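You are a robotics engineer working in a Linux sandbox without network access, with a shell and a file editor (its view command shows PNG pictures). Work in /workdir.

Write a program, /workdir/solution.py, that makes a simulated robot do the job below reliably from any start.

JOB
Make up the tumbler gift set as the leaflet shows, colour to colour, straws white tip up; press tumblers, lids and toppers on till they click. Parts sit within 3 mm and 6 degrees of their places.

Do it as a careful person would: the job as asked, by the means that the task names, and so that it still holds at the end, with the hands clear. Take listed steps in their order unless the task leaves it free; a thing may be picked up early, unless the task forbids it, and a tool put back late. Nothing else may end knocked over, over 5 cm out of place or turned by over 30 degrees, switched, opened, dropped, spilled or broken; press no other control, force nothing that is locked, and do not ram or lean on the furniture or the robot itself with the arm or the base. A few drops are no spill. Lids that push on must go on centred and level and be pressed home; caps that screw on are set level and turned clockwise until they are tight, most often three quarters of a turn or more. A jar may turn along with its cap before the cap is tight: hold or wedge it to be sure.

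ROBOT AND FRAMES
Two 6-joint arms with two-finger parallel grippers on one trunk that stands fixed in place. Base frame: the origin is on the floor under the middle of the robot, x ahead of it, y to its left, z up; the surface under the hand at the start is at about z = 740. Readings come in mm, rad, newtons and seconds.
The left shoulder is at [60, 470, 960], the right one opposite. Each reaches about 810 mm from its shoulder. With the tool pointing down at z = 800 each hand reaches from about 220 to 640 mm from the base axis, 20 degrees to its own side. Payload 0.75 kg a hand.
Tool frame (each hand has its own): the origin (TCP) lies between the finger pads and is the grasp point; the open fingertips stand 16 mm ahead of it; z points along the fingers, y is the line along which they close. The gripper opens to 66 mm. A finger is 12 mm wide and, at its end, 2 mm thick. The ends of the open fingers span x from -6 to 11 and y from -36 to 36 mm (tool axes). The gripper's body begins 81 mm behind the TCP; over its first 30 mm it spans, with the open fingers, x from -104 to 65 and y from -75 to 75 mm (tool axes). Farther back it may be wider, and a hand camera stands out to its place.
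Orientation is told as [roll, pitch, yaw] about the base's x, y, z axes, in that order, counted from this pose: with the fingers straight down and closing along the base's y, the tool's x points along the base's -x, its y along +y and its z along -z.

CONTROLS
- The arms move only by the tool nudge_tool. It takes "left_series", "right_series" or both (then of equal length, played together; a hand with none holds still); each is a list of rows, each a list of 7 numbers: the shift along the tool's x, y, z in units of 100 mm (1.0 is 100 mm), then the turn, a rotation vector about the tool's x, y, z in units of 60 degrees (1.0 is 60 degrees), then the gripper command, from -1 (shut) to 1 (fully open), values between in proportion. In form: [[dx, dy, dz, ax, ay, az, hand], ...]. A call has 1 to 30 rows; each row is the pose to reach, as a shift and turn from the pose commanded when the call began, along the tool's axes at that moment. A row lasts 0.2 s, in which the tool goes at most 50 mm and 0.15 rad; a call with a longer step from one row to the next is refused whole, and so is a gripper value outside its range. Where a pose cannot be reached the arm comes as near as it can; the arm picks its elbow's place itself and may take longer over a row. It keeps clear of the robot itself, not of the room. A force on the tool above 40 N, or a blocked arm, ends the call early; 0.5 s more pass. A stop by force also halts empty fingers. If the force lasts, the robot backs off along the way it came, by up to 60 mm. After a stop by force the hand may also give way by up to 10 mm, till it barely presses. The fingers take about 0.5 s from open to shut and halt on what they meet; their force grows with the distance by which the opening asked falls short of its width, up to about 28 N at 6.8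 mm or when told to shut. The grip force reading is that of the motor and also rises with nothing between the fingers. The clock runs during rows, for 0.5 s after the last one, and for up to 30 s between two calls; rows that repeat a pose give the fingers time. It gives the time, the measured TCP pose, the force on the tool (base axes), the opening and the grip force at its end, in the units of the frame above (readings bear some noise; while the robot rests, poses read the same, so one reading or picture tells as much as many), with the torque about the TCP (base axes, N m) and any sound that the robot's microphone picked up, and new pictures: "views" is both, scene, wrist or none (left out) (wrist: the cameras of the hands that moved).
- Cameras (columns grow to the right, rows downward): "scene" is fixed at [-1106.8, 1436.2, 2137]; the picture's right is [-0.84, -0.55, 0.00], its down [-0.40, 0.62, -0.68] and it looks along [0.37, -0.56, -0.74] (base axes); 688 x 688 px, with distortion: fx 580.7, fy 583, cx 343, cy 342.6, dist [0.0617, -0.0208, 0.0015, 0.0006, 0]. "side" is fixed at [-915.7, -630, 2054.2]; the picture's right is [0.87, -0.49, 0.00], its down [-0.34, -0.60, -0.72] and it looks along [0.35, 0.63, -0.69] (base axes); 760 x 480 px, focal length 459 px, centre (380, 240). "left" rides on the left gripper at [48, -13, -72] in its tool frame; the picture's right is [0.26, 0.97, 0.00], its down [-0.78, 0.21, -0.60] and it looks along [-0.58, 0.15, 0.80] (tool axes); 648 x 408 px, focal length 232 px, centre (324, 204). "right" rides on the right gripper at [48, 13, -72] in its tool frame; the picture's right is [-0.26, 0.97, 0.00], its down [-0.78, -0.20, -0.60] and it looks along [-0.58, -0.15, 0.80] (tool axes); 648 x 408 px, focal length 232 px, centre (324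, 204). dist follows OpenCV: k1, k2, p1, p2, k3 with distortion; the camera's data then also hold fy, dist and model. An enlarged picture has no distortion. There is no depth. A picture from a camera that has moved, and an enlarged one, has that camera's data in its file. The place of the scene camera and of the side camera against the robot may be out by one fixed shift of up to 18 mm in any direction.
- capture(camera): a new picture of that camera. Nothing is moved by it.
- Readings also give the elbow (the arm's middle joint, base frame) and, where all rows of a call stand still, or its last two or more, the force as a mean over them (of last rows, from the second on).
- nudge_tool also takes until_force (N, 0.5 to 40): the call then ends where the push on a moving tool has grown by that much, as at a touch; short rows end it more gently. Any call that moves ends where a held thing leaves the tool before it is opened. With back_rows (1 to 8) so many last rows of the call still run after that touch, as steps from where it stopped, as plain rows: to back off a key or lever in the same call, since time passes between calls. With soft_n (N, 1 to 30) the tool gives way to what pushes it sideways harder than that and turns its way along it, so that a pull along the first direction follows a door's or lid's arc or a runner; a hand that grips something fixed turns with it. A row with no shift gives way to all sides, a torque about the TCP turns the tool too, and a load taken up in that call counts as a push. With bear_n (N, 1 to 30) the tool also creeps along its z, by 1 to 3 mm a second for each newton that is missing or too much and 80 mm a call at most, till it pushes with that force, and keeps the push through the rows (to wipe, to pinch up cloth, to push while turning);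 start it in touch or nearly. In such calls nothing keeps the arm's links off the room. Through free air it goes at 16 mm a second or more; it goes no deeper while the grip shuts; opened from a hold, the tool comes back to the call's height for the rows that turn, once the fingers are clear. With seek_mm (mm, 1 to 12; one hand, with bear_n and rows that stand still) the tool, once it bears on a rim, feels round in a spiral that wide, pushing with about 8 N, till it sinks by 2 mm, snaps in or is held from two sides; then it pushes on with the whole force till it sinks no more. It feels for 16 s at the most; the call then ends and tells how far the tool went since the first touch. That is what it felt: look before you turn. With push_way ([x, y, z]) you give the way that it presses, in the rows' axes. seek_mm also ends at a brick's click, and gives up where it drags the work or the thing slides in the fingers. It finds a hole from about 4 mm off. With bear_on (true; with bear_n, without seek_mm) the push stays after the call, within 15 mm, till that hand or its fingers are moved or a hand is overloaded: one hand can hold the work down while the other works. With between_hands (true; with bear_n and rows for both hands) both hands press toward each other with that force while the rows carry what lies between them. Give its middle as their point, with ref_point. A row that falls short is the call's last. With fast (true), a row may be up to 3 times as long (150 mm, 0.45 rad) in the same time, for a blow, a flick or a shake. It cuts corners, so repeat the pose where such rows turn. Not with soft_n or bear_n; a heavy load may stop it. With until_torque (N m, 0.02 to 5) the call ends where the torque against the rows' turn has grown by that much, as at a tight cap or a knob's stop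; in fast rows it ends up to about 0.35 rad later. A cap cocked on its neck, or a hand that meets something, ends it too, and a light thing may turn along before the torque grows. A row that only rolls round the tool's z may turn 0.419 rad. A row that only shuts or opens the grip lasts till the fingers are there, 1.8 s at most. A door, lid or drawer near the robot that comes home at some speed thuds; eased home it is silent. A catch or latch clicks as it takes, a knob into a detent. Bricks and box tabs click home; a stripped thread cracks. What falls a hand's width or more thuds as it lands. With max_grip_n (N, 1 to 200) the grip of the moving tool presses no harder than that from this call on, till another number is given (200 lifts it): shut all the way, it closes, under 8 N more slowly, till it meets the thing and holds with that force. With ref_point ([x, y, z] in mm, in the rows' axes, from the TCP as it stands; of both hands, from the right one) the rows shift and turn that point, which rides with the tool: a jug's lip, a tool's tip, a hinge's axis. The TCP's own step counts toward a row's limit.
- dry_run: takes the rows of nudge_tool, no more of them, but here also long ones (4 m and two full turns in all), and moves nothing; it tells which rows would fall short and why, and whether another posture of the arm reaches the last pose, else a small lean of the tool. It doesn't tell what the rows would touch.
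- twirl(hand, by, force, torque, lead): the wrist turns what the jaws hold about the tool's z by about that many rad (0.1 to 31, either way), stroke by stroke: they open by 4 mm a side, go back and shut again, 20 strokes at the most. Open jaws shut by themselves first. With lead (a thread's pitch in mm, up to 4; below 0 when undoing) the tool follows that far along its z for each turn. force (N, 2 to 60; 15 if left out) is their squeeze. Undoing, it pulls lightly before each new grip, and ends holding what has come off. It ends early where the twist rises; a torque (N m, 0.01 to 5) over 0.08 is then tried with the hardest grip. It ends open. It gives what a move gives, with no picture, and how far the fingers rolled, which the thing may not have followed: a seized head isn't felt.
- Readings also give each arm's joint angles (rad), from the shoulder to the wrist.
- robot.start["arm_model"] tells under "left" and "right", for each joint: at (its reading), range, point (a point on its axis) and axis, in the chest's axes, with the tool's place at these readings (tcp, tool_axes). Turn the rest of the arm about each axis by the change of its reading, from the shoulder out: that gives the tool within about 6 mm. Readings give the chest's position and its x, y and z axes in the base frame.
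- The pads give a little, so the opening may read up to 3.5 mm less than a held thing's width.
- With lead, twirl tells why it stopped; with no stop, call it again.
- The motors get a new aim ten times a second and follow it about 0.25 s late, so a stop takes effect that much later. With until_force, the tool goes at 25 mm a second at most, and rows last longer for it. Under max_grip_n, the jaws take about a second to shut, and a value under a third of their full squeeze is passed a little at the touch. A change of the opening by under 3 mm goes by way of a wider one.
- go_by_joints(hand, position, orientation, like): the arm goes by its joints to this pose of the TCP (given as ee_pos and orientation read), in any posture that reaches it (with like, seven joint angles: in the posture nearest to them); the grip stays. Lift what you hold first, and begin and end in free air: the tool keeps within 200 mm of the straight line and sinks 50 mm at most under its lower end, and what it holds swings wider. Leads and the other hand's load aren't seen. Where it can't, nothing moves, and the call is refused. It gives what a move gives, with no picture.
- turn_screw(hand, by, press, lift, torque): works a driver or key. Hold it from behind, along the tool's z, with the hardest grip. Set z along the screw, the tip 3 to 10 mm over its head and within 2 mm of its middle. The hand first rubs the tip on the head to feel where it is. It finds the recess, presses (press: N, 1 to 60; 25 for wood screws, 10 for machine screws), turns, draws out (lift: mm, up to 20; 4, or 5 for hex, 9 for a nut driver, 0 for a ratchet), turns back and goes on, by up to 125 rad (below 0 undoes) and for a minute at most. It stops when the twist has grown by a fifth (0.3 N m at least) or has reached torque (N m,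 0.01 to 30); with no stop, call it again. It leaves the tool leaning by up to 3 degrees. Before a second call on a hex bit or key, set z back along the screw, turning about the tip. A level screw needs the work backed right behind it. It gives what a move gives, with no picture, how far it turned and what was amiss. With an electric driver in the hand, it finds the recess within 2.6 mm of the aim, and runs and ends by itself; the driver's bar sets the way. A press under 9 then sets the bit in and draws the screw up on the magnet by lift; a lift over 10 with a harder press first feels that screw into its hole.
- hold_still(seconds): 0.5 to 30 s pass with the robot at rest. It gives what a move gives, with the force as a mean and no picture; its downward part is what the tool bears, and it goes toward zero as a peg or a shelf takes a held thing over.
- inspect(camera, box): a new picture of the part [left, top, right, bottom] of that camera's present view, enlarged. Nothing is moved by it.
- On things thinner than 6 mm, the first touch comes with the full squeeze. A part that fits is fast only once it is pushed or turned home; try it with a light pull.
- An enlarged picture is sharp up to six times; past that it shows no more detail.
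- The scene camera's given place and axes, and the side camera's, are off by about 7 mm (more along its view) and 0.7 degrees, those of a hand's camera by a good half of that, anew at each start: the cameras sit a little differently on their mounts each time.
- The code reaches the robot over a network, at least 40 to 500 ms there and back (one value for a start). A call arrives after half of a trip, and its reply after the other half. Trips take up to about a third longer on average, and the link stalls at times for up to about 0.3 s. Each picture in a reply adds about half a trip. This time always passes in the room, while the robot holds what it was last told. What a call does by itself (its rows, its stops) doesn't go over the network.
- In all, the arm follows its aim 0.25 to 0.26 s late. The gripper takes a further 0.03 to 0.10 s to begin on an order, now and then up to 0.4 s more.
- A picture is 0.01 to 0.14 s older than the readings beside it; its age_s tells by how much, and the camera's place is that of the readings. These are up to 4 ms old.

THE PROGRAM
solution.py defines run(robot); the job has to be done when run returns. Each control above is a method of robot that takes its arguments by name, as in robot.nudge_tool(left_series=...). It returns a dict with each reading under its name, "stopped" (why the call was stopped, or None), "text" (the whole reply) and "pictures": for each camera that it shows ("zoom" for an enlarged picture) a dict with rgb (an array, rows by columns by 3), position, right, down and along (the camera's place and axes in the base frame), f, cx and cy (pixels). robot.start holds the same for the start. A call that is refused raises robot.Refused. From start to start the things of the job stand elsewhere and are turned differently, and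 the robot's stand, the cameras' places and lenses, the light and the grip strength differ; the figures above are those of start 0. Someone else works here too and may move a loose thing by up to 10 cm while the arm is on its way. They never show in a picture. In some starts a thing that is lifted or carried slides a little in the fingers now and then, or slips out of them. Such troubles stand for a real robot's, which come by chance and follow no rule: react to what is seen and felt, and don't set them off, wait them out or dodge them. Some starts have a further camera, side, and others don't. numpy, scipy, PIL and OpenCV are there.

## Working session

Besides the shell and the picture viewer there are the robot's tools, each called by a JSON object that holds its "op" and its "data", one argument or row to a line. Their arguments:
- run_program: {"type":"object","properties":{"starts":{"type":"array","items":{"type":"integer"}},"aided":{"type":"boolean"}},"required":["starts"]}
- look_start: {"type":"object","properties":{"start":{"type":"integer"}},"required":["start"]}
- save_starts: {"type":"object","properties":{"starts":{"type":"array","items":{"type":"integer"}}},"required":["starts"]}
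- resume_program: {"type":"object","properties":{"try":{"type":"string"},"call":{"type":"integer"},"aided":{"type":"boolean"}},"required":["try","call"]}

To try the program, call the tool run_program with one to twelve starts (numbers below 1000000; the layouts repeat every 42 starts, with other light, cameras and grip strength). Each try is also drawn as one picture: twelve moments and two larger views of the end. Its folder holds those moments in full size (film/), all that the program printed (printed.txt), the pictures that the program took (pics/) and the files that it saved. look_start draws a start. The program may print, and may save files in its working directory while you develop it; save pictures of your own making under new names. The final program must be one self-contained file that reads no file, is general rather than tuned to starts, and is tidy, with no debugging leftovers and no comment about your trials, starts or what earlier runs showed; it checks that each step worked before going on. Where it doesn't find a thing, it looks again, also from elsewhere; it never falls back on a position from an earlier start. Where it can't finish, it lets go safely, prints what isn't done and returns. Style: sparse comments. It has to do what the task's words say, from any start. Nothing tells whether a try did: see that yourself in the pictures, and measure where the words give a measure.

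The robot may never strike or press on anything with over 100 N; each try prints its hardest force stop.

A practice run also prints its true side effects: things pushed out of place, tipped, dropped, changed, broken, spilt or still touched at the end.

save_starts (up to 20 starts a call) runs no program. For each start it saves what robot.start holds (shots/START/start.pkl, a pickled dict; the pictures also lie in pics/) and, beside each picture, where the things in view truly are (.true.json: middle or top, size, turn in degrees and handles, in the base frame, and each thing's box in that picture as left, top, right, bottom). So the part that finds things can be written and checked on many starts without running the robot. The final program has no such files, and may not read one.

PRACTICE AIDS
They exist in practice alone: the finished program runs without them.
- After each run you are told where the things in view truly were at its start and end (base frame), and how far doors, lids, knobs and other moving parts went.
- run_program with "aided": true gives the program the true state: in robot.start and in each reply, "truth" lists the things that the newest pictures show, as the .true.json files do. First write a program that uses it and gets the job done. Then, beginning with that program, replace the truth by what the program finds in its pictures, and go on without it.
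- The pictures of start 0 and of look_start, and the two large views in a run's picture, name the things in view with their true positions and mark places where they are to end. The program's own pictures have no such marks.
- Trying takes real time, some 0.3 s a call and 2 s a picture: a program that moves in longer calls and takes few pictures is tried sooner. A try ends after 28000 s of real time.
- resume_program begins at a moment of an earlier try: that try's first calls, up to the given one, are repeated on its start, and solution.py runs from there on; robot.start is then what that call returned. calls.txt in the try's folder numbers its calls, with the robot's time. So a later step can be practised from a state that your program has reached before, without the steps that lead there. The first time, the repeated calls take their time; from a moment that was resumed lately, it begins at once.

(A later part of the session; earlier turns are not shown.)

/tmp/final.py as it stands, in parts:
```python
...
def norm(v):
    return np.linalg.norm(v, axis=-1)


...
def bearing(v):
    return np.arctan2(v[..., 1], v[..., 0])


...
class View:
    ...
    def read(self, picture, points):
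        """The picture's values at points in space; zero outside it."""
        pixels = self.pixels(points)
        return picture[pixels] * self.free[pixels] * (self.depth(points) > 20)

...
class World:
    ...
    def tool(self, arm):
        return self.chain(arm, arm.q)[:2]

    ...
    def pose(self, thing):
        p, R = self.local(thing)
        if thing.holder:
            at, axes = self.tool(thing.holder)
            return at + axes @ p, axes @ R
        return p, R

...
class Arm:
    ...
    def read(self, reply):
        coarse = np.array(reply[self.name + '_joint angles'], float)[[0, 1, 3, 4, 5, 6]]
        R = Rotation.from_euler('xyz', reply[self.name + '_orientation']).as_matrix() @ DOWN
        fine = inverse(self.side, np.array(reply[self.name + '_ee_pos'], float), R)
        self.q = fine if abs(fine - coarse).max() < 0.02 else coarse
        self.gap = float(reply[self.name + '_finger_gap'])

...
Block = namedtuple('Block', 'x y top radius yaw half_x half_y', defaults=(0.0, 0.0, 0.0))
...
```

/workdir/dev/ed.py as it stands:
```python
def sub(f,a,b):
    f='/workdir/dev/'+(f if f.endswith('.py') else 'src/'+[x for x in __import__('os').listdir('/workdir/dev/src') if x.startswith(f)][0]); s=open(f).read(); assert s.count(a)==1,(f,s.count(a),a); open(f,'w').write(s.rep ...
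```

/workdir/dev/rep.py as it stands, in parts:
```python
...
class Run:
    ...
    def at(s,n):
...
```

View /workdir/pics/m.png

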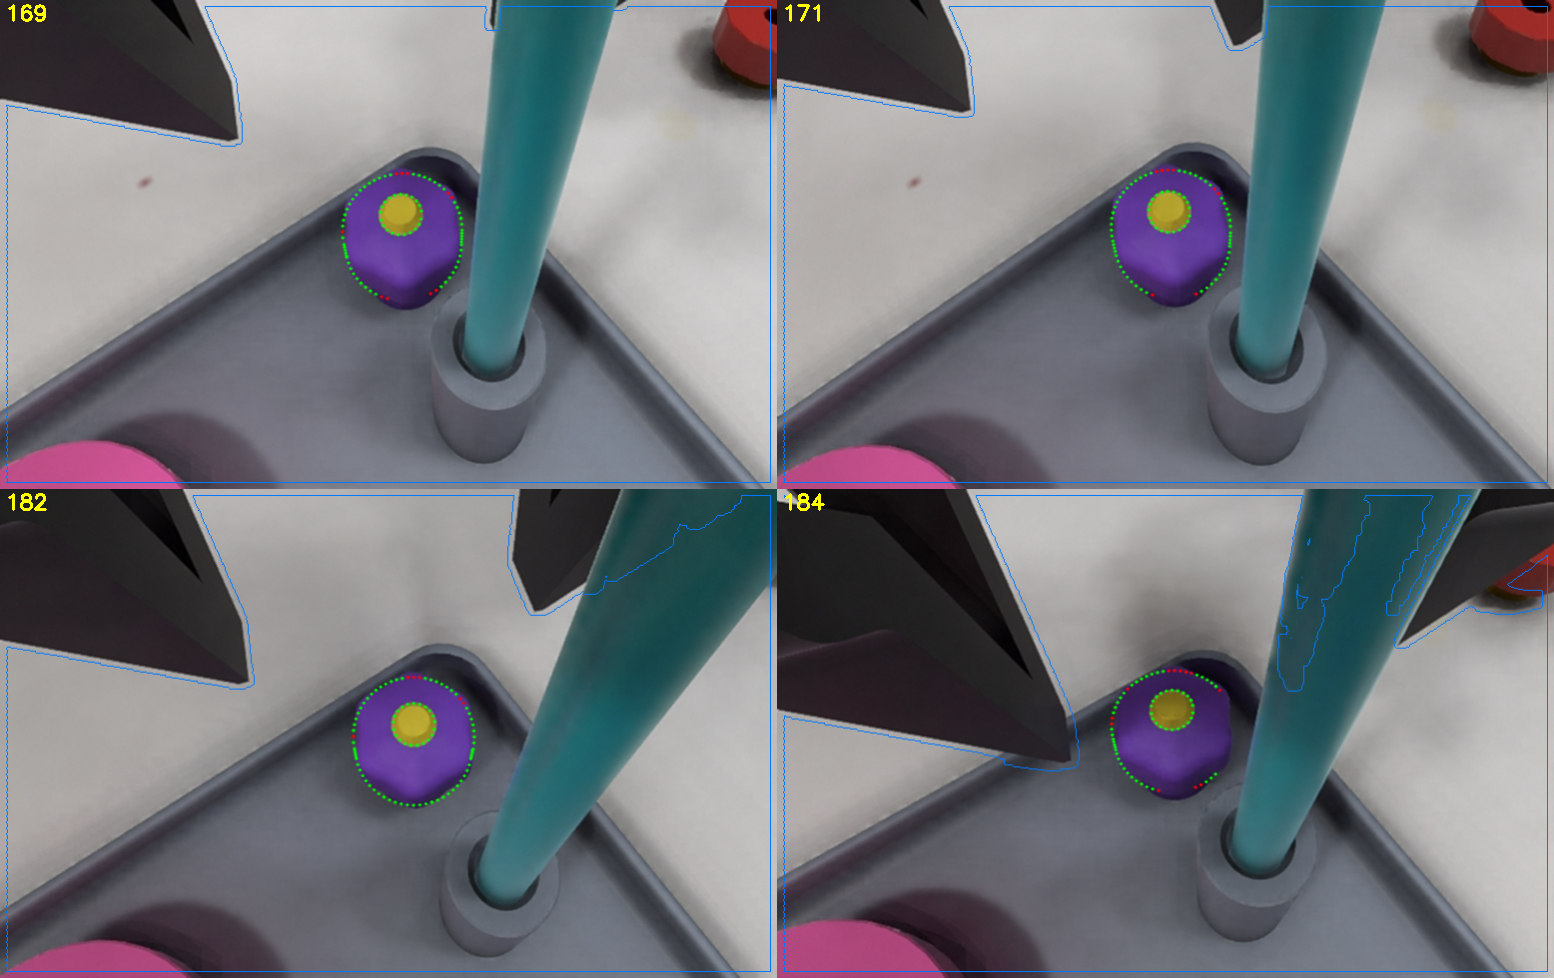

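```bash
cd /workdir && cat dev/src/4_motion.py dev/src/5_pilot.py
```

```text
# ---------------------------------------------------------------- moving the soft arms

# A joint rests anywhere in a band about its command: it sags under load and sticks by friction.
GIVE = np.array([23.0, 3.0, 2.5, 16.0, 7.5, 18.0]) / 1000
STICK = np.array([4.7, 4.3, 6.0, 1.7, 3.3, 3.6]) / 1000
STICK_PER_LOAD = np.array([0.0, 1.3, 0.0, 0.0, 0.0, 0.0]) / 1000
STIFFNESS = np.array([43.0, 265.0, 227.0, 10.0, 37.0, 10.0])
OPEN = 66.0


class Mishap(Exception):
    """A step did not work; the job takes stock and tries again."""


class Arm:
    def __init__(self, name, start):
        self.name, self.side = name, -1 if name == 'left' else 1
        self.balance = white_balance(start['pictures'][name]['rgb'])
        self.read(start)
        self.command = self.q.copy()
        self.in_step = False
        self.jaws = OPEN
        self.payload = 0.0
        self.trim = np.zeros((2, 6))
        self.body = block_points(self.side)
        self.camera_leads = []

    def read(self, reply):
        coarse = np.array(reply[self.name + '_joint angles'], float)[[0, 1, 3, 4, 5, 6]]
        R = Rotation.from_euler('xyz', reply[self.name + '_orientation']).as_matrix() @ DOWN
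        fine = inverse(self.side, np.array(reply[self.name + '_ee_pos'], float), R)
        self.q = fine if abs(fine - coarse).max() < 0.02 else coarse
        self.gap = float(reply[self.name + '_finger_gap'])

    def has_crept(self, picture):
        """Whether the camera's axes show that the arm has moved on since its last readings."""
        R = np.c_[picture['right'], picture['down'], picture['along']] @ camera_mount(self.side)[1].T
        self.camera_leads.append(rotvec(R @ forward(self.side, self.q).R.T))
        return norm(self.camera_leads[-1] - np.median(self.camera_leads, 0)) > 0.003

    def aim_for(self, q, way):
        """The command that brings the joints to q when they go the given way (0: at rest)."""
        load = gravity(self.side, q, self.payload)
        half = STICK + STICK_PER_LOAD * abs(load) + (self.trim[1] - self.trim[0]) / 2
        return q - GIVE * load + self.trim.mean(0) + way * np.maximum(half, 0.001)

    def learn(self, q, way):
        miss = np.clip(q - self.q, -0.006, 0.006)
        self.trim += miss * np.where(way == np.array([[-1], [1]]), 0.2, 0.03) * (way != 0)
        self.trim = np.clip(self.trim, -0.03, 0.03)


def eased(count):
    return (1 - np.cos(np.linspace(0, np.pi, count + 1)[1:])) / 2


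def strides(side, path, reach, turn):
    """The length of each step of a joint path, as a share of the allowed shift or turn."""
    chain = forward(side, path)
    turns = norm(rotvec(np.swapaxes(chain.R[:-1], 1, 2) @ chain.R[1:]))
    return np.max([norm(np.diff(chain.p, axis=0)) / reach, turns / turn,
                   abs(np.diff(path, axis=0)).max(1) / (1.2 * turn)], 0)


def swept(side, a, b, speed):
    """Rows from a to b by the joints, starting and ending gently."""
    length = strides(side, np.linspace(a, b, 9), 40 * speed, 0.135).max() * 8
    count = int(length) + 3
    pace = np.minimum(np.minimum(np.arange(count) + 1, count - np.arange(count) - 0.5) / 2.5, 1)
    return a + np.outer(np.cumsum(pace) / pace.sum(), b - a)


class Driver:
    """Plays joint paths through the robot's Cartesian rows."""

    def __init__(self, robot):
        self.robot = robot
        self.arms = [Arm(name, robot.start) for name in ('left', 'right')]
        self.clicked = False

    def call(self, control, **arguments):
        try:
            reply = getattr(self.robot, control)(**arguments)
        except self.robot.Refused as refusal:
            raise Mishap(f'{control} was refused: {refusal}')
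        if 'left_ee_pos' in reply:
            for arm in self.arms:
                arm.read(reply)
        self.clicked |= 'snap' in reply['text'] or 'click' in reply['text']
        return reply

    def shoot(self, arm, box):
        """A picture taken with the arm at rest where its readings say."""
        for _ in range(2):
            if box:
                picture = self.call('inspect', camera=arm.name, box=box)['pictures']['zoom']
            else:
                picture = self.call('capture', camera=arm.name)['pictures'][arm.name]
            if not arm.has_crept(picture):
                break
            self.play(arm, arm.command)
        return picture

    def lose_step(self):
        """A stop resets the commands of both arms."""
        for arm in self.arms:
            arm.command, arm.in_step = arm.q.copy(), False

    def play(self, arm, commands):
        path = np.vstack([arm.command, commands])
        parts = np.ceil(strides(arm.side, path, 47.0, 0.143) + 1e-6).astype(int)
        path = np.vstack([np.linspace(a, b, n + 1)[1:] for a, b, n in zip(path, path[1:], parts)])
        for chunk in np.array_split(path, (len(path) + 29) // 30):
            start, chain = forward(arm.side, arm.command), forward(arm.side, chunk)
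            rows = np.c_[(chain.p - start.p) @ start.R / 100, rotvec(start.R.T @ chain.R) / (60 * DEG),
                         np.full(len(chunk), arm.jaws / 33 - 1)]
            reply = self.call('nudge_tool', **{arm.name + '_series': rows.tolist()})
            arm.command = chunk[-1]
            if reply['stopped'] or 'out of reach' in reply['text']:
                self.lose_step()
                raise Mishap(f'the {arm.name} arm was stopped: {reply["stopped"] or "out of reach"}')

    def follow(self, arm, path, free=True):
        """Bring the readings along a joint path, leading each joint by its friction."""
        steps = np.diff(np.vstack([arm.q, path]), axis=0)
        way = np.sign(steps) * (abs(steps).sum(0) > 0.0004) * (abs(steps) > 1e-6)
        commands = arm.aim_for(path, way)
        before = arm.q  #D
        self.play(arm, np.vstack([commands, commands[-1], arm.aim_for(path[-1], 0)]))
        DBG.servo(arm, before, path, way, commands, free)  #D
        if free:
            arm.learn(path[-1], way[-1])

    def jump(self, arm, q):
        """An absolute move, which also tells for certain what the arm is commanded to."""
        command = arm.aim_for(q, 0)
        chain = forward(arm.side, command)
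        reply = self.call('go_by_joints', hand=arm.name, position=chain.p.tolist(),
                          orientation=Rotation.from_matrix(chain.R @ DOWN).as_euler('xyz').tolist(),
                          like=np.insert(command, 2, 0).tolist())
        arm.command, arm.in_step = command, True
        if reply['stopped']:
            self.lose_step()

    def grip(self, arm, jaws, rows=3):
        arm.jaws = float(np.clip(jaws, 0, OPEN))
        self.play(arm, np.tile(arm.command, (rows, 1)))

    def push(self, arm, forces):
        """Bear straight down with one force after another until something clicks."""
        q = arm.q.copy()
        chain = forward(arm.side, q)
        lever = levers(arm.side, chain, chain.p)
        yielding = lever / 1000 / STIFFNESS[:, None]
        lead = arm.aim_for(q, np.tanh(-yielding[:, 2] * forces[0] / 0.003))
        for force in forces:
            self.play(arm, np.linspace(arm.command, lead - force * yielding[:, 2], 4)[[1, 2, 3, 3, 3]])
            aside = (forward(arm.side, arm.q).p - chain.p) * [1, 1, 0]
            DBG.note('  pushed', aside, DBG.force(arm))  #D
            if self.clicked:
                break
            lead -= 0.8 * yielding @ np.linalg.solve(lever.T @ yielding, aside)


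# ---------------------------------------------------------------- keeping clear

# An upright box with rounded corners; a cylinder has no half sizes.
Block = namedtuple('Block', 'x y top radius yaw half_x half_y', defaults=(0.0, 0.0, 0.0))
TRUNK = [Block(-20, 0, 852, 0, 0, 210, 600)] + [Block(*shoulder(side)[:2], 1010, 65) for side in (-1, 1)]
LINK_RADIUS = 38.0


def distances(points, blocks):
    """Distance of each point from the nearest block."""
    nearest = np.full(points.shape[:-1], np.inf)
    low, high = points.reshape(-1, 3).min(0), points.reshape(-1, 3).max(0)
    for b in blocks:
        size = b.radius + np.hypot(b.half_x, b.half_y) + 70
        if low[2] > b.top + 70 or (low[:2] - size > b[:2]).any() or (high[:2] + size < b[:2]).any():
            continue
        local = abs((points[..., :2] - b[:2]) @ spin(2, b.yaw)[:2, :2])
        aside = norm(np.maximum(local - [b.half_x, b.half_y], 0)) - b.radius
        nearest = np.minimum(nearest, np.maximum(aside, points[..., 2] - b.top))
    return nearest


def placed(chain, points):
    return chain.p[..., None, :] + points @ np.swapaxes(chain.R, -1, -2)


def link_points(chain):
    """Centres of balls that cover the forearm."""
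    shares = np.linspace(0, 1, 8)[:, None]
    return chain.wrist[..., None, :] * (1 - shares) + chain.elbow[..., None, :] * shares




def strain(q):
    """How ill a posture suits fine work; inf where the arm cannot take it."""
    cost = (3 * ramp(q[..., 1], 1.1, 1.2) ** 2 + 4 * ramp(q[..., 2], 0.8, 0.42) ** 2
            + 4 * ramp(q[..., 4], 0.6, 0.24) ** 2 + 0.5 * q[..., 3] ** 2 + 0.35 * q[..., 5] ** 2)
    return np.where(within_limits(q) & (q[..., 2] > 0.42), cost, np.inf)


YAWS = np.arange(-180, 180, 10) * DEG
CRUISE = 1040.0


class Pilot:
    """Moves the hands about the bench without touching anything, and looks with their cameras."""

    def __init__(self, robot):
        self.robot = robot
        self.driver = Driver(robot)
        self.arms = self.driver.arms
        self.world = World(self.arms)
        self.terrain = Terrain.unseen()
        self.parked = set()
        self.bound_for, self.retreats = {}, {}
        self.cautions = []

    def other(self, arm):
        return self.arms[arm is self.arms[0]]

    def held(self, arm):
        return next((thing for thing in self.world.things if thing.holder is arm), None)

    def blocks(self, ignore=()):
        found = TRUNK + self.cautions
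        found += [Block(*thing.last[:2], thing.last[2] + thing.height / 2, thing.radius + 5)
                  for thing in self.world.things if thing.p is None and thing.last is not None]
        for thing in self.world.known():
            if thing.holder or thing in ignore:
                continue
            p, R = self.world.pose(thing)
            if thing.kind == 'stand':
                found.append(Block(*p[:2], p[2] + 22, 0, bearing(R[:, 0]), 130, 61))
                found += [Block(*(p + R[:, 0] * ring.x)[:2], p[2] + ring.top, ring.radius) for ring in thing.pieces]
            else:
                lean = R[:, 2] * thing.height / 2
                top = p[2] + max(2 * lean[2], 0) + thing.radius * norm(R[:2, 2])
                found.append(Block(*(p + lean)[:2], top, thing.radius, bearing(lean), norm(lean[:2])))
        return found

    def hull(self, arm):
        """Points on the hand and on what it holds, in tool axes."""
        points, thing = [finger_points(arm.gap), finger_points(max(arm.gap, arm.jaws)), arm.body], self.held(arm)
        if thing:
            p, R = self.world.local(thing)
            ring = spin(2, np.arange(12) * np.pi / 6)[..., 0] * thing.radius
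            points += [p + (ring + z * UP) @ R.T for z in np.linspace(0, thing.height, int(thing.height / 20) + 2)]
        return np.unique(np.vstack(points), axis=0)

    def from_arm(self, arm, points):
        """Distance of points from an arm, where it stands and where it is about to go."""
        chain = self.world.chain(arm, np.array([arm.q] + self.bound_for.get(arm, [])))
        hand, links = (cKDTree(part.reshape(-1, 3)).query(points, distance_upper_bound=150)[0]
                       for part in (placed(chain, self.hull(arm)), link_points(chain)))
        return np.minimum(hand - 6, links - LINK_RADIUS)

    def clearance(self, points, ignore=()):
        return np.minimum(distances(points, self.blocks(ignore)), points[..., 2] - TRAY_FLOOR)

    def path_room(self, arm, path):
        chain = self.world.chain(arm, path)
        room = 60
        for points, radius in ((placed(chain, self.hull(arm)), 0), (link_points(chain), LINK_RADIUS)):
            nearest = np.min([self.clearance(points), self.terrain.clearance(points),
                              self.from_arm(self.other(arm), points)], 0)
            room = np.minimum(room, nearest.min(-1) - radius)
        return room

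    def grip_pose(self, arm):
        p, R = self.world.tool(arm)
        return p + R @ GRIP, R

    def reading_for(self, arm, point, R):
        q = self.world.joints(arm, point - R @ GRIP, R)
        if not np.isfinite(q).all():
            raise Mishap(f'the {arm.name} hand cannot reach there')
        return q

    def line(self, arm, points, R, step=10.0, free=True):
        """Move the grasp point along straight lines through the given points."""
        start, axes = self.grip_pose(arm)
        path = []
        for point in np.reshape(points, (-1, 3)):
            turn = rotvec(R @ axes.T)
            shares = eased(int(max(1.5 * norm(point - start) / step, 1.5 * norm(turn) / 0.06)) + 2)
            path.append(self.reading_for(arm, start + np.outer(shares, point - start),
                                         rotation(np.outer(shares, turn)) @ axes))
            start, axes = point, R
        self.parked.discard(arm)
        self.driver.follow(arm, np.vstack(path), free)

    def raised(self, arm, q, height, pull=0):
        """The pose q at least so high, and drawn in towards the shoulder by `pull` or as far as need be."""
        chain = forward(arm.side, q)
        inward = unit((shoulder(arm.side) - chain.p) * [1, 1, 0])
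        points = chain.p + UP * max(height - chain.p[2], 0) + np.outer(pull + np.arange(0, 200, 10), inward)
        options = inverse(arm.side, points, chain.R)
        options = options[within_limits(options) & (options[:, 2] > 0.4)]
        return options[0] if len(options) and (pull or height > chain.p[2]) else q

    def regain(self, arm):
        """After a stop, the arm's command is known again only by an absolute move."""
        if not arm.in_step:
            self.driver.jump(arm, self.raised(arm, arm.q, forward(arm.side, arm.q).p[2] + 5))

    def travel(self, arm, q):
        """Go to the readings q by the shortest way that keeps clear of everything."""
        self.parked.discard(arm)
        self.retreats.pop(arm, None)
        self.regain(arm)
        ends = self.path_room(arm, np.array([arm.q, q]))
        low = forward(arm.side, np.array([arm.q, q])).p[:, 2].min() - 1
        best = -np.inf, None
        detours = itertools.product(np.arange(0, max(1200 - low, 60), 30), (0, 80, 160))
        for lift, pull in sorted(detours, key=sum):
            stops = [arm.q, self.raised(arm, arm.q, low + lift), self.raised(arm, arm.q, low + lift, pull),
                     self.raised(arm, q, low + lift, pull), self.raised(arm, q, low + lift), q]
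            legs = [(a, b) for a, b in zip(stops, stops[1:]) if abs(a - b).max() > 0]
            dense = np.vstack([swept(arm.side, a, b, 0.5) for a, b in legs])
            points = forward(arm.side, dense).p
            aside = norm((points[:, None] - points[[0, -1]])[..., :2])
            wanted = (np.where(ends < 0, ends * ramp(aside, 25, 10), ends) - 3 + 0.12 * aside).min(1).clip(max=24)
            spare = (self.path_room(arm, dense) - wanted).min()
            if spare > -18 and spare - (lift + pull) / 60 > best[0]:
                best = spare - (lift + pull) / 60, legs
                note = f'  travel {arm.name} lift {lift:.0f} pull {pull} spare {spare:.0f} ends'  #D
            if spare >= -1:
                best = 0, legs
                note = f'  travel {arm.name} lift {lift:.0f} pull {pull} spare {spare:.0f} ends'  #D
                break
        DBG.note(note if best[1] else 'no way', ends)  #D
        if not best[1]:
            raise Mishap(f'there is no clear way for the {arm.name} arm')
        pace = 0.7 if self.held(arm) else 1.0
        self.driver.follow(arm, np.vstack([swept(arm.side, a, b, pace) for a, b in best[1]]))

    def park(self, arm):
        if arm not in self.parked:
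            arm.jaws = arm.jaws if self.held(arm) else OPEN
            self.travel(arm, self.reading_for(arm, np.array([330, -500.0 * arm.side, CRUISE]), attitude(0, 0)))
            self.parked.add(arm)

    def vantage(self, arm, point, wish, ignore=()):
        """The readings of the best pose for seeing a point, or None.

        `wish` rates the line of sight: its heading, slope, length and angle from the fingers.
        """
        yaw, tilt, gaze, reach = (a.ravel() for a in np.meshgrid(
            YAWS, np.arange(-10, 61, 10) * DEG, np.array([10, 17, 24, 31, 40]) * DEG,
            [170, 220, 280, 340, 400, 480, 580]))
        R = attitude(yaw, tilt)
        ray = (R @ unit(np.c_[-np.sin(gaze), 0 * gaze - 0.13 * arm.side, np.cos(gaze)])[..., None])[..., 0]
        q = self.world.joints(arm, point - reach[:, None] * ray - R @ camera_mount(arm.side)[0], R)
        cost = wish(bearing(ray), -np.arcsin(ray[:, 2]), reach, gaze) + 0.4 * strain(q)
        order = np.argsort(cost)[:min(np.isfinite(cost).sum(), 600)]
        shares = np.linspace(0.15, 0.9, 16)
        best = np.inf, None
        for chunk in (order[k:k + 40] for k in range(0, len(order), 40)):
            if cost[chunk[0]] > best[0]:
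                break
            sight = point - ((1 - shares)[:, None] * (reach[:, None] * ray)[chunk, None])
            hiding = np.minimum(distances(sight, self.blocks(ignore)), self.from_arm(self.other(arm), sight))
            room = self.path_room(arm, q[chunk])
            total = cost[chunk] + 6 * ramp((hiding / shares).min(1), 25, -10) + 3 * ramp(room, 50, 25)
            total[room < 25] = np.inf
            best = min(best, (total.min(), q[chunk[total.argmin()]]), key=lambda option: option[0])
        return best[1]

    def picture(self, arm, subjects=()):
        """A picture from the arm's camera, enlarged about the given points."""
        world = self.world
        for each in self.arms:
            world.drift(each, each.q)
        p, R = world.camera(arm, arm.q)
        whole = self.robot.start['pictures'][arm.name]
        size = np.array(whole['rgb'].shape[1::-1])
        d, box = (np.reshape(subjects, (-1, 3)) - p) @ R, None
        if len(d) and d[:, 2].min() > 20:
            uv = np.clip([whole['cx'], whole['cy']] + whole['f'] * d[:, :2] / d[:, 2:], 0, size)
            share = max(((np.ptp(uv, axis=0) + 24) / size).max(), whole['f'] / d[:, 2].mean() / 4, 0.2)
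            if share < 0.85:
                half = share * size / 2
                middle = np.clip((uv.min(0) + uv.max(0)) / 2, half, size - half)
                box = np.r_[middle - half, middle + half].round().astype(int).tolist()
        return world.view(arm, self.driver.shoot(arm, box))

    def look(self, arm, things, subjects=(), others=3):
        """Fit the given things, and a few of their neighbours, to a new picture."""
        world = self.world
        view = self.picture(arm, subjects)
        DBG.look(self, view, things)  #D
        fits = {thing: world.fit(view, thing) for thing in things}
        for thing, fit in fits.items():
            if thing.holder and fit.seen >= 8 and not matches(fit):
                DBG.note('  retry', fit)  #D
                before = world.local(thing)[0]
                fits[thing] = world.refit(view, thing) or fit
                if norm(world.local(thing)[0] - before) > 15:
                    raise Mishap(f'the {thing} has shifted in the fingers')
                world.slacken(thing, 1.5 * (not matches(fits[thing])))
        self.align(view, others, things)
        DBG.looked(self, view, fits)  #D
        return fits

    def align(self, view, count, done=()):
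        """Fit the nearest things that stand in a picture, which also tells where the camera is."""
        world = self.world
        near = {thing: norm(world.pose(thing)[0] - view.p) for thing in world.known()
                if not thing.holder and thing.kind != 'socket' and thing not in done}
        for thing in sorted(near, key=near.get):
            if count and near[thing] < 550 and view.sees(world.solid(thing)).any():
                count -= matches(world.fit(view, thing))
```

```bash
cd /workdir && cat dev/src/1_kin.py
```

```text
"""Make up the tumbler gift set: boots, tumblers, lids, straws and toppers, colour to colour.

One Kalman filter holds the arms' calibration and the pose of every part. It is fed by fitting
the parts' outlines to the pictures of the hand cameras, and every grasp and fit is steered by it.
"""
import itertools
from collections import Counter, namedtuple
from contextlib import contextmanager

import cv2
import numpy as np
from scipy import ndimage
from scipy.spatial import cKDTree
from scipy.spatial.transform import Rotation

# ---------------------------------------------------------------- geometry (mm, rad, N)

TABLE = 740.0
TRAY_FLOOR = 744.0
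UP = np.array([0.0, 0.0, 1.0])
DOWN = np.diag([-1.0, 1.0, -1.0])
DEG = np.pi / 180


def norm(v):
    return np.linalg.norm(v, axis=-1)


def unit(v):
    return v / np.maximum(norm(v), 1e-9)[..., None]


def ramp(x, low, high):
    return np.clip((x - low) / (high - low), 0, 1)


def rotation(vector):
    return Rotation.from_rotvec(vector).as_matrix()


def rotvec(matrix):
    return Rotation.from_matrix(matrix).as_rotvec()


def spin(axis, angle):
    angle = np.asarray(angle, float)
    i, j = (axis + 1) % 3, (axis + 2) % 3
    m = np.zeros(angle.shape + (3, 3))
    m[..., axis, axis] = 1
    m[..., i, i] = m[..., j, j] = np.cos(angle)
    m[..., j, i] = np.sin(angle)
    m[..., i, j] = -np.sin(angle)
    return m


def swing(a, b):
    """The least rotation that takes direction a to direction b."""
    axis = np.cross(a, b)
    return rotation(unit(axis) * np.arctan2(norm(axis), a @ b))


def bearing(v):
    return np.arctan2(v[..., 1], v[..., 0])


def wrapped(angle, period=2 * np.pi):
    return (angle + period / 2) % period - period / 2


def frame(axis):
    """Axes whose z is the given direction and whose y is level."""
    return spin(2, bearing(axis)) @ spin(1, np.arccos(np.clip(axis[..., 2], -1, 1)))


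def attitude(yaw, tilt, roll=0.0):
    """Tool axes; a positive tilt leans the hand towards its camera, and with no roll the jaws are level."""
    return spin(2, yaw) @ spin(0, roll) @ spin(1, -np.asarray(tilt)) @ DOWN


def carried(twists, arm):
    """Twists (6 by n) told about a point that lies `arm` farther on."""
    moved = twists.copy()
    moved[:3] += np.cross(twists[3:].T, arm).T
    return moved


# ---------------------------------------------------------------- the arms

UPPER_ARM, FOREARM, HAND = np.hypot(300, 59.55), 300.0, 199.8
CRANK = np.arctan2(59.55, 300)
LOWEST = np.array([-3.0, -1.75, 0.1, -2.95, 0.24, -2.95])
HIGHEST = np.array([3.0, 1.2, 3.05, 2.95, 2.12, 2.95])
GRIP = np.array([3.5, 0.0, 12.0])

Chain = namedtuple('Chain', 'p R elbow wrist axes')


def shoulder(side):
    return np.array([60.0, -470.0 * side, 960.0])


def forward(side, q):
    waist = spin(2, side * q[..., 0])
    elbow = shoulder(side) + (waist @ spin(1, q[..., 1] + CRANK))[..., 2] * UPPER_ARM
    forearm = waist @ spin(1, q[..., 1] + q[..., 2])
    wrist = elbow + forearm[..., 2] * FOREARM
    rolled = forearm @ spin(2, side * q[..., 3])
    R = rolled @ spin(1, q[..., 4]) @ spin(2, side * q[..., 5])
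    axes = np.stack([side * waist[..., 2], waist[..., 1], waist[..., 1],
                     side * forearm[..., 2], rolled[..., 1], side * R[..., 2]], -2)
    return Chain(wrist + R[..., 2] * HAND, R, elbow, wrist, axes)


def inverse(side, p, R):
    """Joint angles with the wrist bent downward; NaN beyond reach."""
    d = p - R[..., 2] * HAND - shoulder(side)
    span = norm(d)
    span = np.where((span > 60) & (span < UPPER_ARM + FOREARM - 0.2), span, np.nan)
    heading = bearing(d)
    slope = np.arctan2(norm(d[..., :2]), d[..., 2])
    upper = slope - np.arccos((UPPER_ARM ** 2 + span ** 2 - FOREARM ** 2) / (2 * UPPER_ARM * span))
    fore = slope + np.arccos((FOREARM ** 2 + span ** 2 - UPPER_ARM ** 2) / (2 * FOREARM * span))
    m = np.swapaxes(spin(2, heading) @ spin(1, fore), -1, -2) @ R
    return np.stack([side * heading, upper - CRANK, fore - upper + CRANK,
                     side * np.arctan2(m[..., 1, 2], m[..., 0, 2]),
                     np.arccos(np.clip(m[..., 2, 2], -1, 1)),
                     side * np.arctan2(m[..., 2, 1], -m[..., 2, 0])], -1)


def within_limits(q):
    return ((q >= LOWEST) & (q <= HIGHEST)).all(-1)


def levers(side, chain, point):
    """How a point of the hand moves with each joint (... by 6 by 3)."""
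    base = np.broadcast_to(shoulder(side), chain.p.shape)
    pivots = np.stack([base, base, chain.elbow] + [chain.wrist] * 3, -2)
    return np.cross(chain.axes, point[..., None, :] - pivots)


def gravity(side, q, payload=0.0):
    """Torque of the arm's weight about each joint, in N m."""
    chain = forward(side, q)
    hand = chain.wrist + chain.R @ np.array([-15.0, 0.0, 90.0])
    masses = ((0.8, (shoulder(side) + 2 * chain.elbow) / 3, 2),
              (0.74, 0.4 * chain.elbow + 0.6 * chain.wrist, 3), (0.7, hand, 6), (payload, chain.p, 6))
    return sum(-0.00981 * kg * levers(side, chain, centre)[..., 2] * (np.arange(6) < joints)
               for kg, centre, joints in masses)


def camera_mount(side):
    along = unit(np.array([-0.5768, -0.1528 * side, 0.8025]))
    right = np.array([-0.256 * side, 0.9667, 0.0])
    right = unit(right - along * (right @ along))
    return np.array([48.0, 12.7 * side, -72.0]), np.stack([right, np.cross(along, right), along], 1)


# Cross-sections of a finger (x from, x to, y from, y to, z) and the hand's blocks, in tool axes.
FINGER = np.array([[-2, 8, 0, 2.5, 16], [-12.5, 15, 2.5, 15, -14], [-23, 32, 5, 24, -42],
                   [-27, 29, 4, 25, -55], [-23, 18, 3, 26, -81]])
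FINGER_EDGES = (((-1.81, 0, 16), (-12.31, 2.88, -14), (-1, -1, 0)),
                ((-1.81, 0, 16), (7.9, 0, 15.9), (0, -1, 1)),
                ((7.87, 2.36, 16), (12.06, 10.61, -4), (1, 1, 1)))


def hand_blocks(side):
    return (((-30, 25), (-75, 75), (-105, -81)), ((-30, 25), (-30, 30), (-210, -105)),
            ((-106, -60), (-24, 24), (-135, -92)), ((-60, -30), (-15, 15), (-135, -105)),
            ((25, 66), (13 * side - 12, 13 * side + 12), (-98, -68)))


def finger_hulls(gap):
    rings = [[[(x, k * (gap / 2 + y), s[4]) for x in s[:2] for y in s[2:4]] for s in FINGER] for k in (1, -1)]
    return [np.array(a + b) for finger in rings for a, b in zip(finger, finger[1:])]


def finger_points(gap):
    heights = np.r_[np.arange(16, -15, -5), np.arange(-24, -82, -9)]
    sections = np.stack([np.interp(-heights, -FINGER[:, 4], column) for column in FINGER.T], 1)
    return np.array([(x, k * (gap / 2 + y), s[4]) for s in sections for k in (1, -1)
                     for x, y in ((s[0], s[2]), (s[1], s[2]), (s[0], s[3]), (s[1], s[3]),
                                  (s[:2].mean(), s[3]))])


def block_points(side):
    points = []
    for block in hand_blocks(side):
        ticks = [np.linspace(a, b, int((b - a) / 20) + 2) for a, b in block]
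        points += [p for p in itertools.product(*ticks) if any(c in ends for c, ends in zip(p, block))]
    return np.array(points)
```

```bash
cd /workdir && export OMP_NUM_THREADS=1 OPENBLAS_NUM_THREADS=1; python3 - <<'E'
import sys; sys.argv=['x']
exec(open('/workdir/dev/rep.py').read().split("if __name__")[0])
r=Run('019_25')
np.set_printoptions(precision=1,suppress=True,linewidth=200)
for n in (169,171,182,184,186):
    w,v,ts=r.at(n)
    arm=w.arms[1]
    p,R=w.tool(arm)
    print(n,'tool',p)
    for t in w.things:
        if t.kind in('straw','socket') and t.p is not None and not t.seated:
            P,Q=w.pose(t)
            top=P+Q[:,2]*t.height
            if norm(top-p)<200: print('  ',t,P,top,'in tool',R.T@(top-p), R.T@(top-Q[:,2]*40-p))
E
sed -n 1,60p dev/src/3_find.py
```

```text
169 tool [ 617.6 -279.4  823.7]
   pink straw [ 488.1 -275.3  743.6] [ 488.4 -275.5  908.5] in tool [ 105.1  -40.4 -106. ] [112.5 -40.6 -66.6]
   teal straw [ 583.4 -275.4  741.3] [ 583.4 -275.6  906.2] in tool [ 17.9  -7.6 -87.3] [ 25.1  -7.9 -47.9]
   pink socket [ 488.1 -275.3  743.6] [ 488.1 -275.3  773.6] in tool [129.9 -41.3  26.7] [137.2 -41.5  66. ]
   teal socket [ 583.4 -275.4  741.3] [ 583.4 -275.4  771.3] in tool [42.3 -8.4 45.4] [49.6 -8.7 84.7]
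171 tool [ 625.3 -276.2  825.1]
   pink straw [ 487.8 -275.5  743.7] [ 488.1 -275.6  908.6] in tool [ 107.2  -43.1 -111.4] [116.1 -44.7 -72.5]
   teal straw [ 583.2 -275.4  741.3] [ 583.  -275.9  906.2] in tool [ 20.9 -11.  -88.3] [ 29.7 -12.4 -49.3]
   pink socket [ 487.8 -275.5  743.7] [ 487.9 -275.5  773.7] in tool [137.1 -48.3  20. ] [145.9 -49.9  59. ]
   teal socket [ 583.2 -275.4  741.3] [ 583.2 -275.5  771.3] in tool [ 50.5 -15.9  43.2] [ 59.3 -17.3  82.2]
182 tool [ 616.7 -280.4  822. ]
   pink straw [ 487.9 -275.4  743.6] [ 488.2 -275.6  908.5] in tool [122.4 -38.9 -86.7] [122.5 -39.1 -46.7]
   teal straw [ 583.3 -275.4  741.3] [ 583.1 -275.8  906.2] in tool [ 33.1  -6.9 -84.2] [ 33.1  -6.9 -44.2]
   pink socket [ 487.9 -275.4  743.6] [ 488.  -275.5  773.6] in tool [122.7 -39.4  48.2] [122.9 -39.5  88.2]
   teal socket [ 583.3 -275.4  741.3] [ 583.3 -275.5  771.3] in tool [33.1 -6.9 50.7] [33.2 -7.  90.7]
184 tool [ 610.9 -283.5  787.4]
   pink straw [ 487.7 -275.4  743.5] [ 488.  -275.6  908.4] in tool [ 119.2  -35.9 -119.7] [118.9 -35.5 -79.7]
   teal straw [ 583.1 -275.4  741.2] [ 582.9 -275.9  906.1] in tool [  29.9   -3.5 -118.5] [ 29.6  -3.  -78.5]
   pink socket [ 487.7 -275.4  743.5] [ 487.8 -275.5  773.5] in tool [118.3 -34.5  15.1] [118.  -34.2  55.1]
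   teal socket [ 583.1 -275.4  741.2] [ 583.  -275.5  771.2] in tool [28.8 -1.9 16.4] [28.5 -1.4 56.4]
186 tool [ 611.8 -282.9  768.6]
   pink straw [ 487.8 -275.4  743.5] [ 488.  -275.6  908.4] in tool [ 119.3  -35.9 -139.3] [119.2 -35.8 -99.3]
   teal straw [ 583.1 -275.3  741.2] [ 582.9 -275.9  906.1] in tool [  30.1   -3.6 -137.4] [ 29.9  -3.4 -97.4]
   pink socket [ 487.8 -275.4  743.5] [ 487.8 -275.4  773.5] in tool [119.  -35.5  -4.4] [118.9 -35.4  35.6]
   teal socket [ 583.1 -275.3  741.2] [ 583.1 -275.4  771.2] in tool [29.5 -2.9 -2.5] [29.4 -2.6 37.5]


# ---------------------------------------------------------------- finding things

CELL = 3.0
GROUND = np.array([[(x, y, TABLE + 2) for y in np.arange(-660, 780, CELL)] for x in np.arange(252, 828, CELL)])


def arcs(radius, heights, start, stop, count):
    angles = np.linspace(start, stop, count) * DEG
    return [(radius * np.cos(a), radius * np.sin(a), z) for a in angles for z in heights]


def drum(radius, foot, top):
    inside = arcs(radius, [foot + 3], -60, 60, 5) + arcs(radius - 3, [top], 90, 270, 5) + [(radius / 2, 0, top)]
    outside = arcs(radius + 3.5, [foot - 1], -80, 80, 5) + arcs(radius + 3.5, [top], 100, 260, 5)
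    return {'paint': inside, 'other': outside}


# What points about a standing part look like; x is towards the camera.
PROBES = {
    'ring': {'paint': arcs(33.5, [27], 0, 330, 12), 'wood': arcs(43, [21], -105, 105, 8)},
    'boot': drum(30, 0, 26),
    'lid': drum(27, 8, 18),
    'topper': drum(10, 3, 20),
    'tumbler': {'paint': arcs(26.5, [15, 45, 75, 110], -45, 45, 3), 'dark': arcs(17, [130], 0, 300, 6),
                'other': arcs(34, [0], -50, 50, 3) + arcs(34, [30, 70, 110], -90, 90, 2)},
    'straw': {'paint': arcs(1, range(40, 141, 20), 0, 0, 1),
              'other': arcs(9, range(40, 141, 25), -90, 90, 2) + [(0, 0, 160), (7, 0, 10)]},
}


def unclaimed(view, solids):
    """The part of a picture that the known things do not cover."""
    covered = np.zeros(view.free.shape, np.uint8)
    for solid in solids:
        if view.depth(solid).min() > 20:
            cv2.fillConvexPoly(covered, cv2.convexHull(np.rint(view.project(solid)).astype(np.int32)), 1)
    return 1 - cv2.dilate(covered, np.ones((3, 3))).astype(np.float32)


def evidence(view, kind, colour, solids=()):
    """For each spot of the table: how well the part would fit the picture there, and how well it is seen."""
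    clear = unclaimed(view, solids)
    paint = view.field('swirl' if kind == 'tumbler' else colour, colour, 0.7)
    pictures = {'paint': cv2.dilate(paint, np.ones((3, 3))) if kind == 'ring' else paint, 'other': 1 - paint,
                'wood': view.tint('wood'), 'dark': ramp(view.image.max(2), 130, 90)}
    middle = GROUND + UP * np.mean(PROBES[kind]['paint'], 0)[2]
    ray = middle - view.p
    weight = view.read(clear, middle) * np.minimum(350 / norm(ray), 1) ** 2
    if kind in ('tumbler', 'straw'):
        weight *= ramp(norm(unit(ray)[..., :2]), 0.2, 0.6)
    hints = np.maximum(cv2.dilate(paint, np.ones((9, 9))), (kind == 'ring') * pictures['wood'])
    likely = view.read(hints, middle) > 0.3
    spots = GROUND[likely][:, None]
    turned = np.swapaxes(spin(2, bearing(view.p - spots[:, 0])), 1, 2)
    score = likely.astype(np.float32)
    for look, points in PROBES[kind].items():
        points = spots + np.array(points, float) @ turned
        seen = view.read(clear, points).mean(1)
```

```bash
cd /workdir && cat dev/fakeall.sh; cat dev/ed.py; ls dev shots | head -100; ls -la /tmp/f*.txt | head -40
```

```text
#!/bin/bash
export OMP_NUM_THREADS=1 OPENBLAS_NUM_THREADS=1
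cd /workdir; echo $@ | tr ' ' '\n' | xargs -P2 -I{} sh -c "python3 dev/fake.py {} > /tmp/f$TAG{}.txt 2>&1"
def sub(f,a,b):
    f='/workdir/dev/'+(f if f.endswith('.py') else 'src/'+[x for x in __import__('os').listdir('/workdir/dev/src') if x.startswith(f)][0]); s=open(f).read(); assert s.count(a)==1,(f,s.count(a),a); open(f,'w').write(s.replace(a,b,1))
dev:
004_start3.poses
004_start8.poses
ba0.py
base.py
bench.py
br.py
bsum.py
build.sh
cal.py
cases.py
cov.py
cov2.py
crop.py
d1.py
d2.py
d3.py
d4.py
dbg.py
e2.py
e3.py
e4.py
ed.py
fake.py
fakeall.sh
final.sh
fing0.py
fing1.py
fk2.py
lib.py
lint.py
loc.py
lt.py
m1.py
m2.py
m3.py
mem.py
modes.py
mont.py
nt.sh
old5.py
ov0.py
raw.py
reach.py
rep.py
s1.py
s2.py
s3.py
s4.py
shape.py
sm.py
src
src_009
src_010
src_011
src_012b
src_013
src_014
src_015
src_016
src_017
st.py
sv.py
t1.py
t2.py
t3.py
t4.py
t5.py
t6.py
t7.py
tr.py
tt.py
v1.py
vis0.py

shots:
0
1
10
11
12
13
14
15
16
17
18
19
2
20
21
22
23
24
25
26
27
28
29
3
-rw-r--r-- 1 agent agent 11471 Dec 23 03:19 /tmp/f0.txt
-rw-r--r-- 1 agent agent 10724 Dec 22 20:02 /tmp/f1.txt
-rw-r--r-- 1 agent agent 10768 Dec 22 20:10 /tmp/f10.txt
-rw-r--r-- 1 agent agent 11343 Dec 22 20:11 /tmp/f11.txt
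-rw-r--r-- 1 agent agent 11263 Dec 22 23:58 /tmp/f12.txt
-rw-r--r-- 1 agent agent 12373 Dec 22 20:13 /tmp/f13.txt
-rw-r--r-- 1 agent agent 12214 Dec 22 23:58 /tmp/f14.txt
-rw-r--r-- 1 agent agent 12615 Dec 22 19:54 /tmp/f15.txt
-rw-r--r-- 1 agent agent 11360 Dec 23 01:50 /tmp/f16.txt
-rw-r--r-- 1 agent agent 12208 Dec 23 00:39 /tmp/f17.txt
-rw-r--r-- 1 agent agent 10499 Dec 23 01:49 /tmp/f18.txt
-rw-r--r-- 1 agent agent 11149 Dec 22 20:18 /tmp/f19.txt
-rw-r--r-- 1 agent agent 10596 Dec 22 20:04 /tmp/f2.txt
-rw-r--r-- 1 agent agent 11056 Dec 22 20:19 /tmp/f20.txt
-rw-r--r-- 1 agent agent 10624 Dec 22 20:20 /tmp/f21.txt
-rw-r--r-- 1 agent agent 11146 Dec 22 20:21 /tmp/f22.txt
-rw-r--r-- 1 agent agent 12133 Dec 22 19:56 /tmp/f23.txt
-rw-r--r-- 1 agent agent 11991 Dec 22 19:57 /tmp/f24.txt
-rw-r--r-- 1 agent agent 10861 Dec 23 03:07 /tmp/f25.txt
-rw-r--r-- 1 agent agent 11369 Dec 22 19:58 /tmp/f26.txt
-rw-r--r-- 1 agent agent 11486 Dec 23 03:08 /tmp/f27.txt
-rw-r--r-- 1 agent agent 11444 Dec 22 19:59 /tmp/f28.txt
-rw-r--r-- 1 agent agent 12041 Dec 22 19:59 /tmp/f29.txt
-rw-r--r-- 1 agent agent 11222 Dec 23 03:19 /tmp/f3.txt
-rw-r--r-- 1 agent agent 10614 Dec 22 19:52 /tmp/f4.txt
-rw-r--r-- 1 agent agent 11150 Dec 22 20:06 /tmp/f5.txt
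-rw-r--r-- 1 agent agent 11383 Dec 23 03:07 /tmp/f6.txt
-rw-r--r-- 1 agent agent 10754 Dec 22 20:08 /tmp/f7.txt
-rw-r--r-- 1 agent agent 11602 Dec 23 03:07 /tmp/f8.txt
-rw-r--r-- 1 agent agent 10542 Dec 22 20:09 /tmp/f9.txt
-rw-r--r-- 1 agent agent 15124 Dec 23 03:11 /tmp/fF0.txt
-rw-r--r-- 1 agent agent 15096 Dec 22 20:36 /tmp/fF10.txt
-rw-r--r-- 1 agent agent 15718 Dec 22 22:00 /tmp/fF11.txt
-rw-r--r-- 1 agent agent 15253 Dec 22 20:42 /tmp/fF12.txt
-rw-r--r-- 1 agent agent 14872 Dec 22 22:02 /tmp/fF14.txt
-rw-r--r-- 1 agent agent 15056 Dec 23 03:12 /tmp/fF3.txt
-rw-r--r-- 1 agent agent 12803 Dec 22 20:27 /tmp/fF5.txt
-rw-r--r-- 1 agent agent 15567 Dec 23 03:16 /tmp/fF6.txt
-rw-r--r-- 1 agent agent 15420 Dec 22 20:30 /tmp/fF7.txt
-rw-r--r-- 1 agent agent 15229 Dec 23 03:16 /tmp/fF8.txt
```

```bash
cd /workdir && cp -r dev/src dev/src_019 && python3 - <<'E'
exec(open('/workdir/dev/ed.py').read())
sub('5',"""                found.append(Block(*(p + lean)[:2], top, thing.radius, bearing(lean), norm(lean[:2])))
""","""                # An upright straw is thin enough to pass between the points that stand for a hand.
                girth = max(thing.radius, 9 * (abs(R[2, 2]) > 0.7))
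                found.append(Block(*(p + lean)[:2], top, girth, bearing(lean), norm(lean[:2])))
""")
E
cat dev/fake.py | head -80; grep -h "lid: " /tmp/f25.txt /tmp/f8.txt | cut -c1-150; (time TAG=G dev/fakeall.sh 25 8 0 3) 2>&1 | grep real
```

```text
import os; os.environ["OFFLINE"]="1"
exec(open("/workdir/dev/lib.py").read())
exec(open('/workdir/dev/dbg.py').read())
class Fake:
    class Refused(Exception): pass
    def __init__(s,n):
        s.start=pickle.load(open(f'/workdir/shots/{n}/start.pkl','rb')); s.start['truth']=list(truth(n).values()); s.t=0; s.n=0
        s.q={h:np.array(s.start[h+'_joint angles'])[[0,1,3,4,5,6]] for h in('left','right')}; s.gap={'left':66,'right':66}; s.width=0
    def reply(s):
        o=dict(stopped=None,text='',time_s=s.t,pictures={}); s.n+=1
        for h,sd in(('left',-1),('right',1)):
            q=s.q[h]+GIVE*gravity(sd,s.q[h]); c=forward(sd,q)
            o.update({h+'_ee_pos':c.p,h+'_orientation':Rotation.from_matrix(c.R@DOWN).as_euler('xyz'),h+'_joint angles':np.insert(q,2,0),h+'_finger_gap':s.gap[h],h+'_wrist_force':[0,0,0],h+'_torque':[0,0,0],h+'_gripper_force':0})
        return o
    def nudge_tool(s,**k):
        for h,sd in(('left',-1),('right',1)):
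            if h+'_series' in k:
                r=np.array(k[h+'_series']); assert len(r)<=30 and np.isfinite(r).all(); c=forward(sd,s.q[h]); z=np.vstack([np.zeros(7),r])
                assert norm(np.diff(z[:,:3],axis=0)).max()<=.5; Rs=rotation(z[:,3:6]*60*DEG); assert norm(rotvec(np.swapaxes(Rs[:-1],1,2)@Rs[1:])).max()<=.15
                q=inverse(sd,c.p+r[:,:3]@c.R.T*100,c.R@Rs[1:]); assert np.isfinite(q).all()
                if q[:,4].min()<.15 or q[:,1].max()>1.22 or abs(q[:,[3,5]]).max()>3.05: print('LIMIT',q.min(0),q.max(0))
                s.q[h]=q[-1]; s.t+=.2*len(r)+.5; g=33*(r[-1,6]+1); s.gap[h]=g if g>1 else s.width
        return s.reply()
    def go_by_joints(s,hand,position,orientation,like): s.q[hand]=np.array(like)[[0,1,3,4,5,6]]; return s.reply()
STICK[:]=0; STICK_PER_LOAD[:]=0

def blind(job,f,n):
    def look(arm,things,subjects=(),others=3):
        f.n+=1; f.t+=.3
        if things and things[-1].kind in HANDLING and things[-1].holder is not arm and (not things[-1].holder or len(things)==1): f.width=HANDLING[things[-1].kind].width
        return {t:Fit(50,1,0) for t in things}
    def survey():
        T=truth(n); w=job.world
        for arm in job.arms: job.driver.jump(arm, job.raised(arm, arm.q, CRUISE))
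        job.terrain.bare[:]=True
        for t in [job.stand,*job.parts.values()]:
            w.put(t,*tpose(t,T),[.1]*6)
            if os.environ.get('FALL') and t.kind!='stand':
                rng=np.random.default_rng(n*100+t.slot.start); p=w.pose(t)[0]; a=spin(2,rng.uniform(0,7))[:,0]
                if t.kind in('boot','lid') or rng.random()<.15 and t.kind!='straw': w.put(t,p+UP*t.height,frame(-UP),[.1]*6)
                else:
                    sp=job.free_spots(t,lambda S:norm(S-[rng.uniform(300,600),rng.uniform(-250,400),740])/30,1)[0] if t.kind=='straw' else p
                    w.put(t,sp+UP*t.radius-a*t.height/2,frame(a),[.1]*6)
            if t.kind=='straw': w.put(job.sockets[t.colour],*tpose(t,T),[.1]*6)
        if os.path.exists(f'/tmp/terrain{n}.pkl'): job.terrain=pickle.load(open(f'/tmp/terrain{n}.pkl','rb'))
        else:
            S=Terrain.SPOTS; c=np.mean([tpose(job.parts['straw',k],T)[0] for k in COLOURS],0); x=S[...,0]-c[0]-40; y=S[...,1]-c[1]-326
            h=np.where((x>150)&(x<290)&(abs(y)<200),np.clip(TABLE+(x-150)*4,0,TABLE+250),TABLE+2)
            for cy in(-250,270): h=np.where((abs(x+20)<150)&(abs(y-cy)<105)&((abs(x+20)>138)|(abs(y-cy)>93)),TABLE+8,h)
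            h=np.where((x>30)&(y>440),TABLE+200,h); h=np.where((x>30)&(y<-500),TABLE+180,h); job.terrain=Terrain(h,h<TABLE+3)
    def push(arm,forces): job.driver.clicked=True
    job.look=look; job.survey=survey; job.driver.push=push; job.review=lambda:None; job.world.doubt=lambda t,b,p:(.3,bearing(job.world.tool(t.holder)[1][:,1])+np.pi/2); DBG.state=lambda *a:None
if __name__=='__main__':
  for n in map(int,sys.argv[1:]):
    t0=time.time(); print('== start',n); f=Fake(n); job=Job(Spy(f)); blind(job,f,n); job.assemble(); job.withdraw()
    print('END',n,f.n,round(f.t),round(time.time()-t0),[str(t) for t in job.parts.values() if not t.seated])
[96] purple lid: right cost 6.6 tilt 50 yaw -40 h 18 axis z 1.00 skew 0 None None
[112] teal lid: right cost 3.1 tilt 30 yaw -40 h 17 axis z 1.00 skew 0 None None
[128] pink lid: right cost 0.8 tilt 20 yaw -30 h 16 axis z 1.00 skew 0 None None
[101] purple lid: right cost 3.5 tilt 30 yaw -30 h 17 axis z 1.00 skew 0 None None
[116] teal lid: right cost 5.7 tilt 40 yaw -40 h 17 axis z 1.00 skew 0 None None
[132] pink lid: left cost 0.0 tilt 10 yaw -60 h 16 axis z 1.00 skew 0 None None
real	1m55.190s
```

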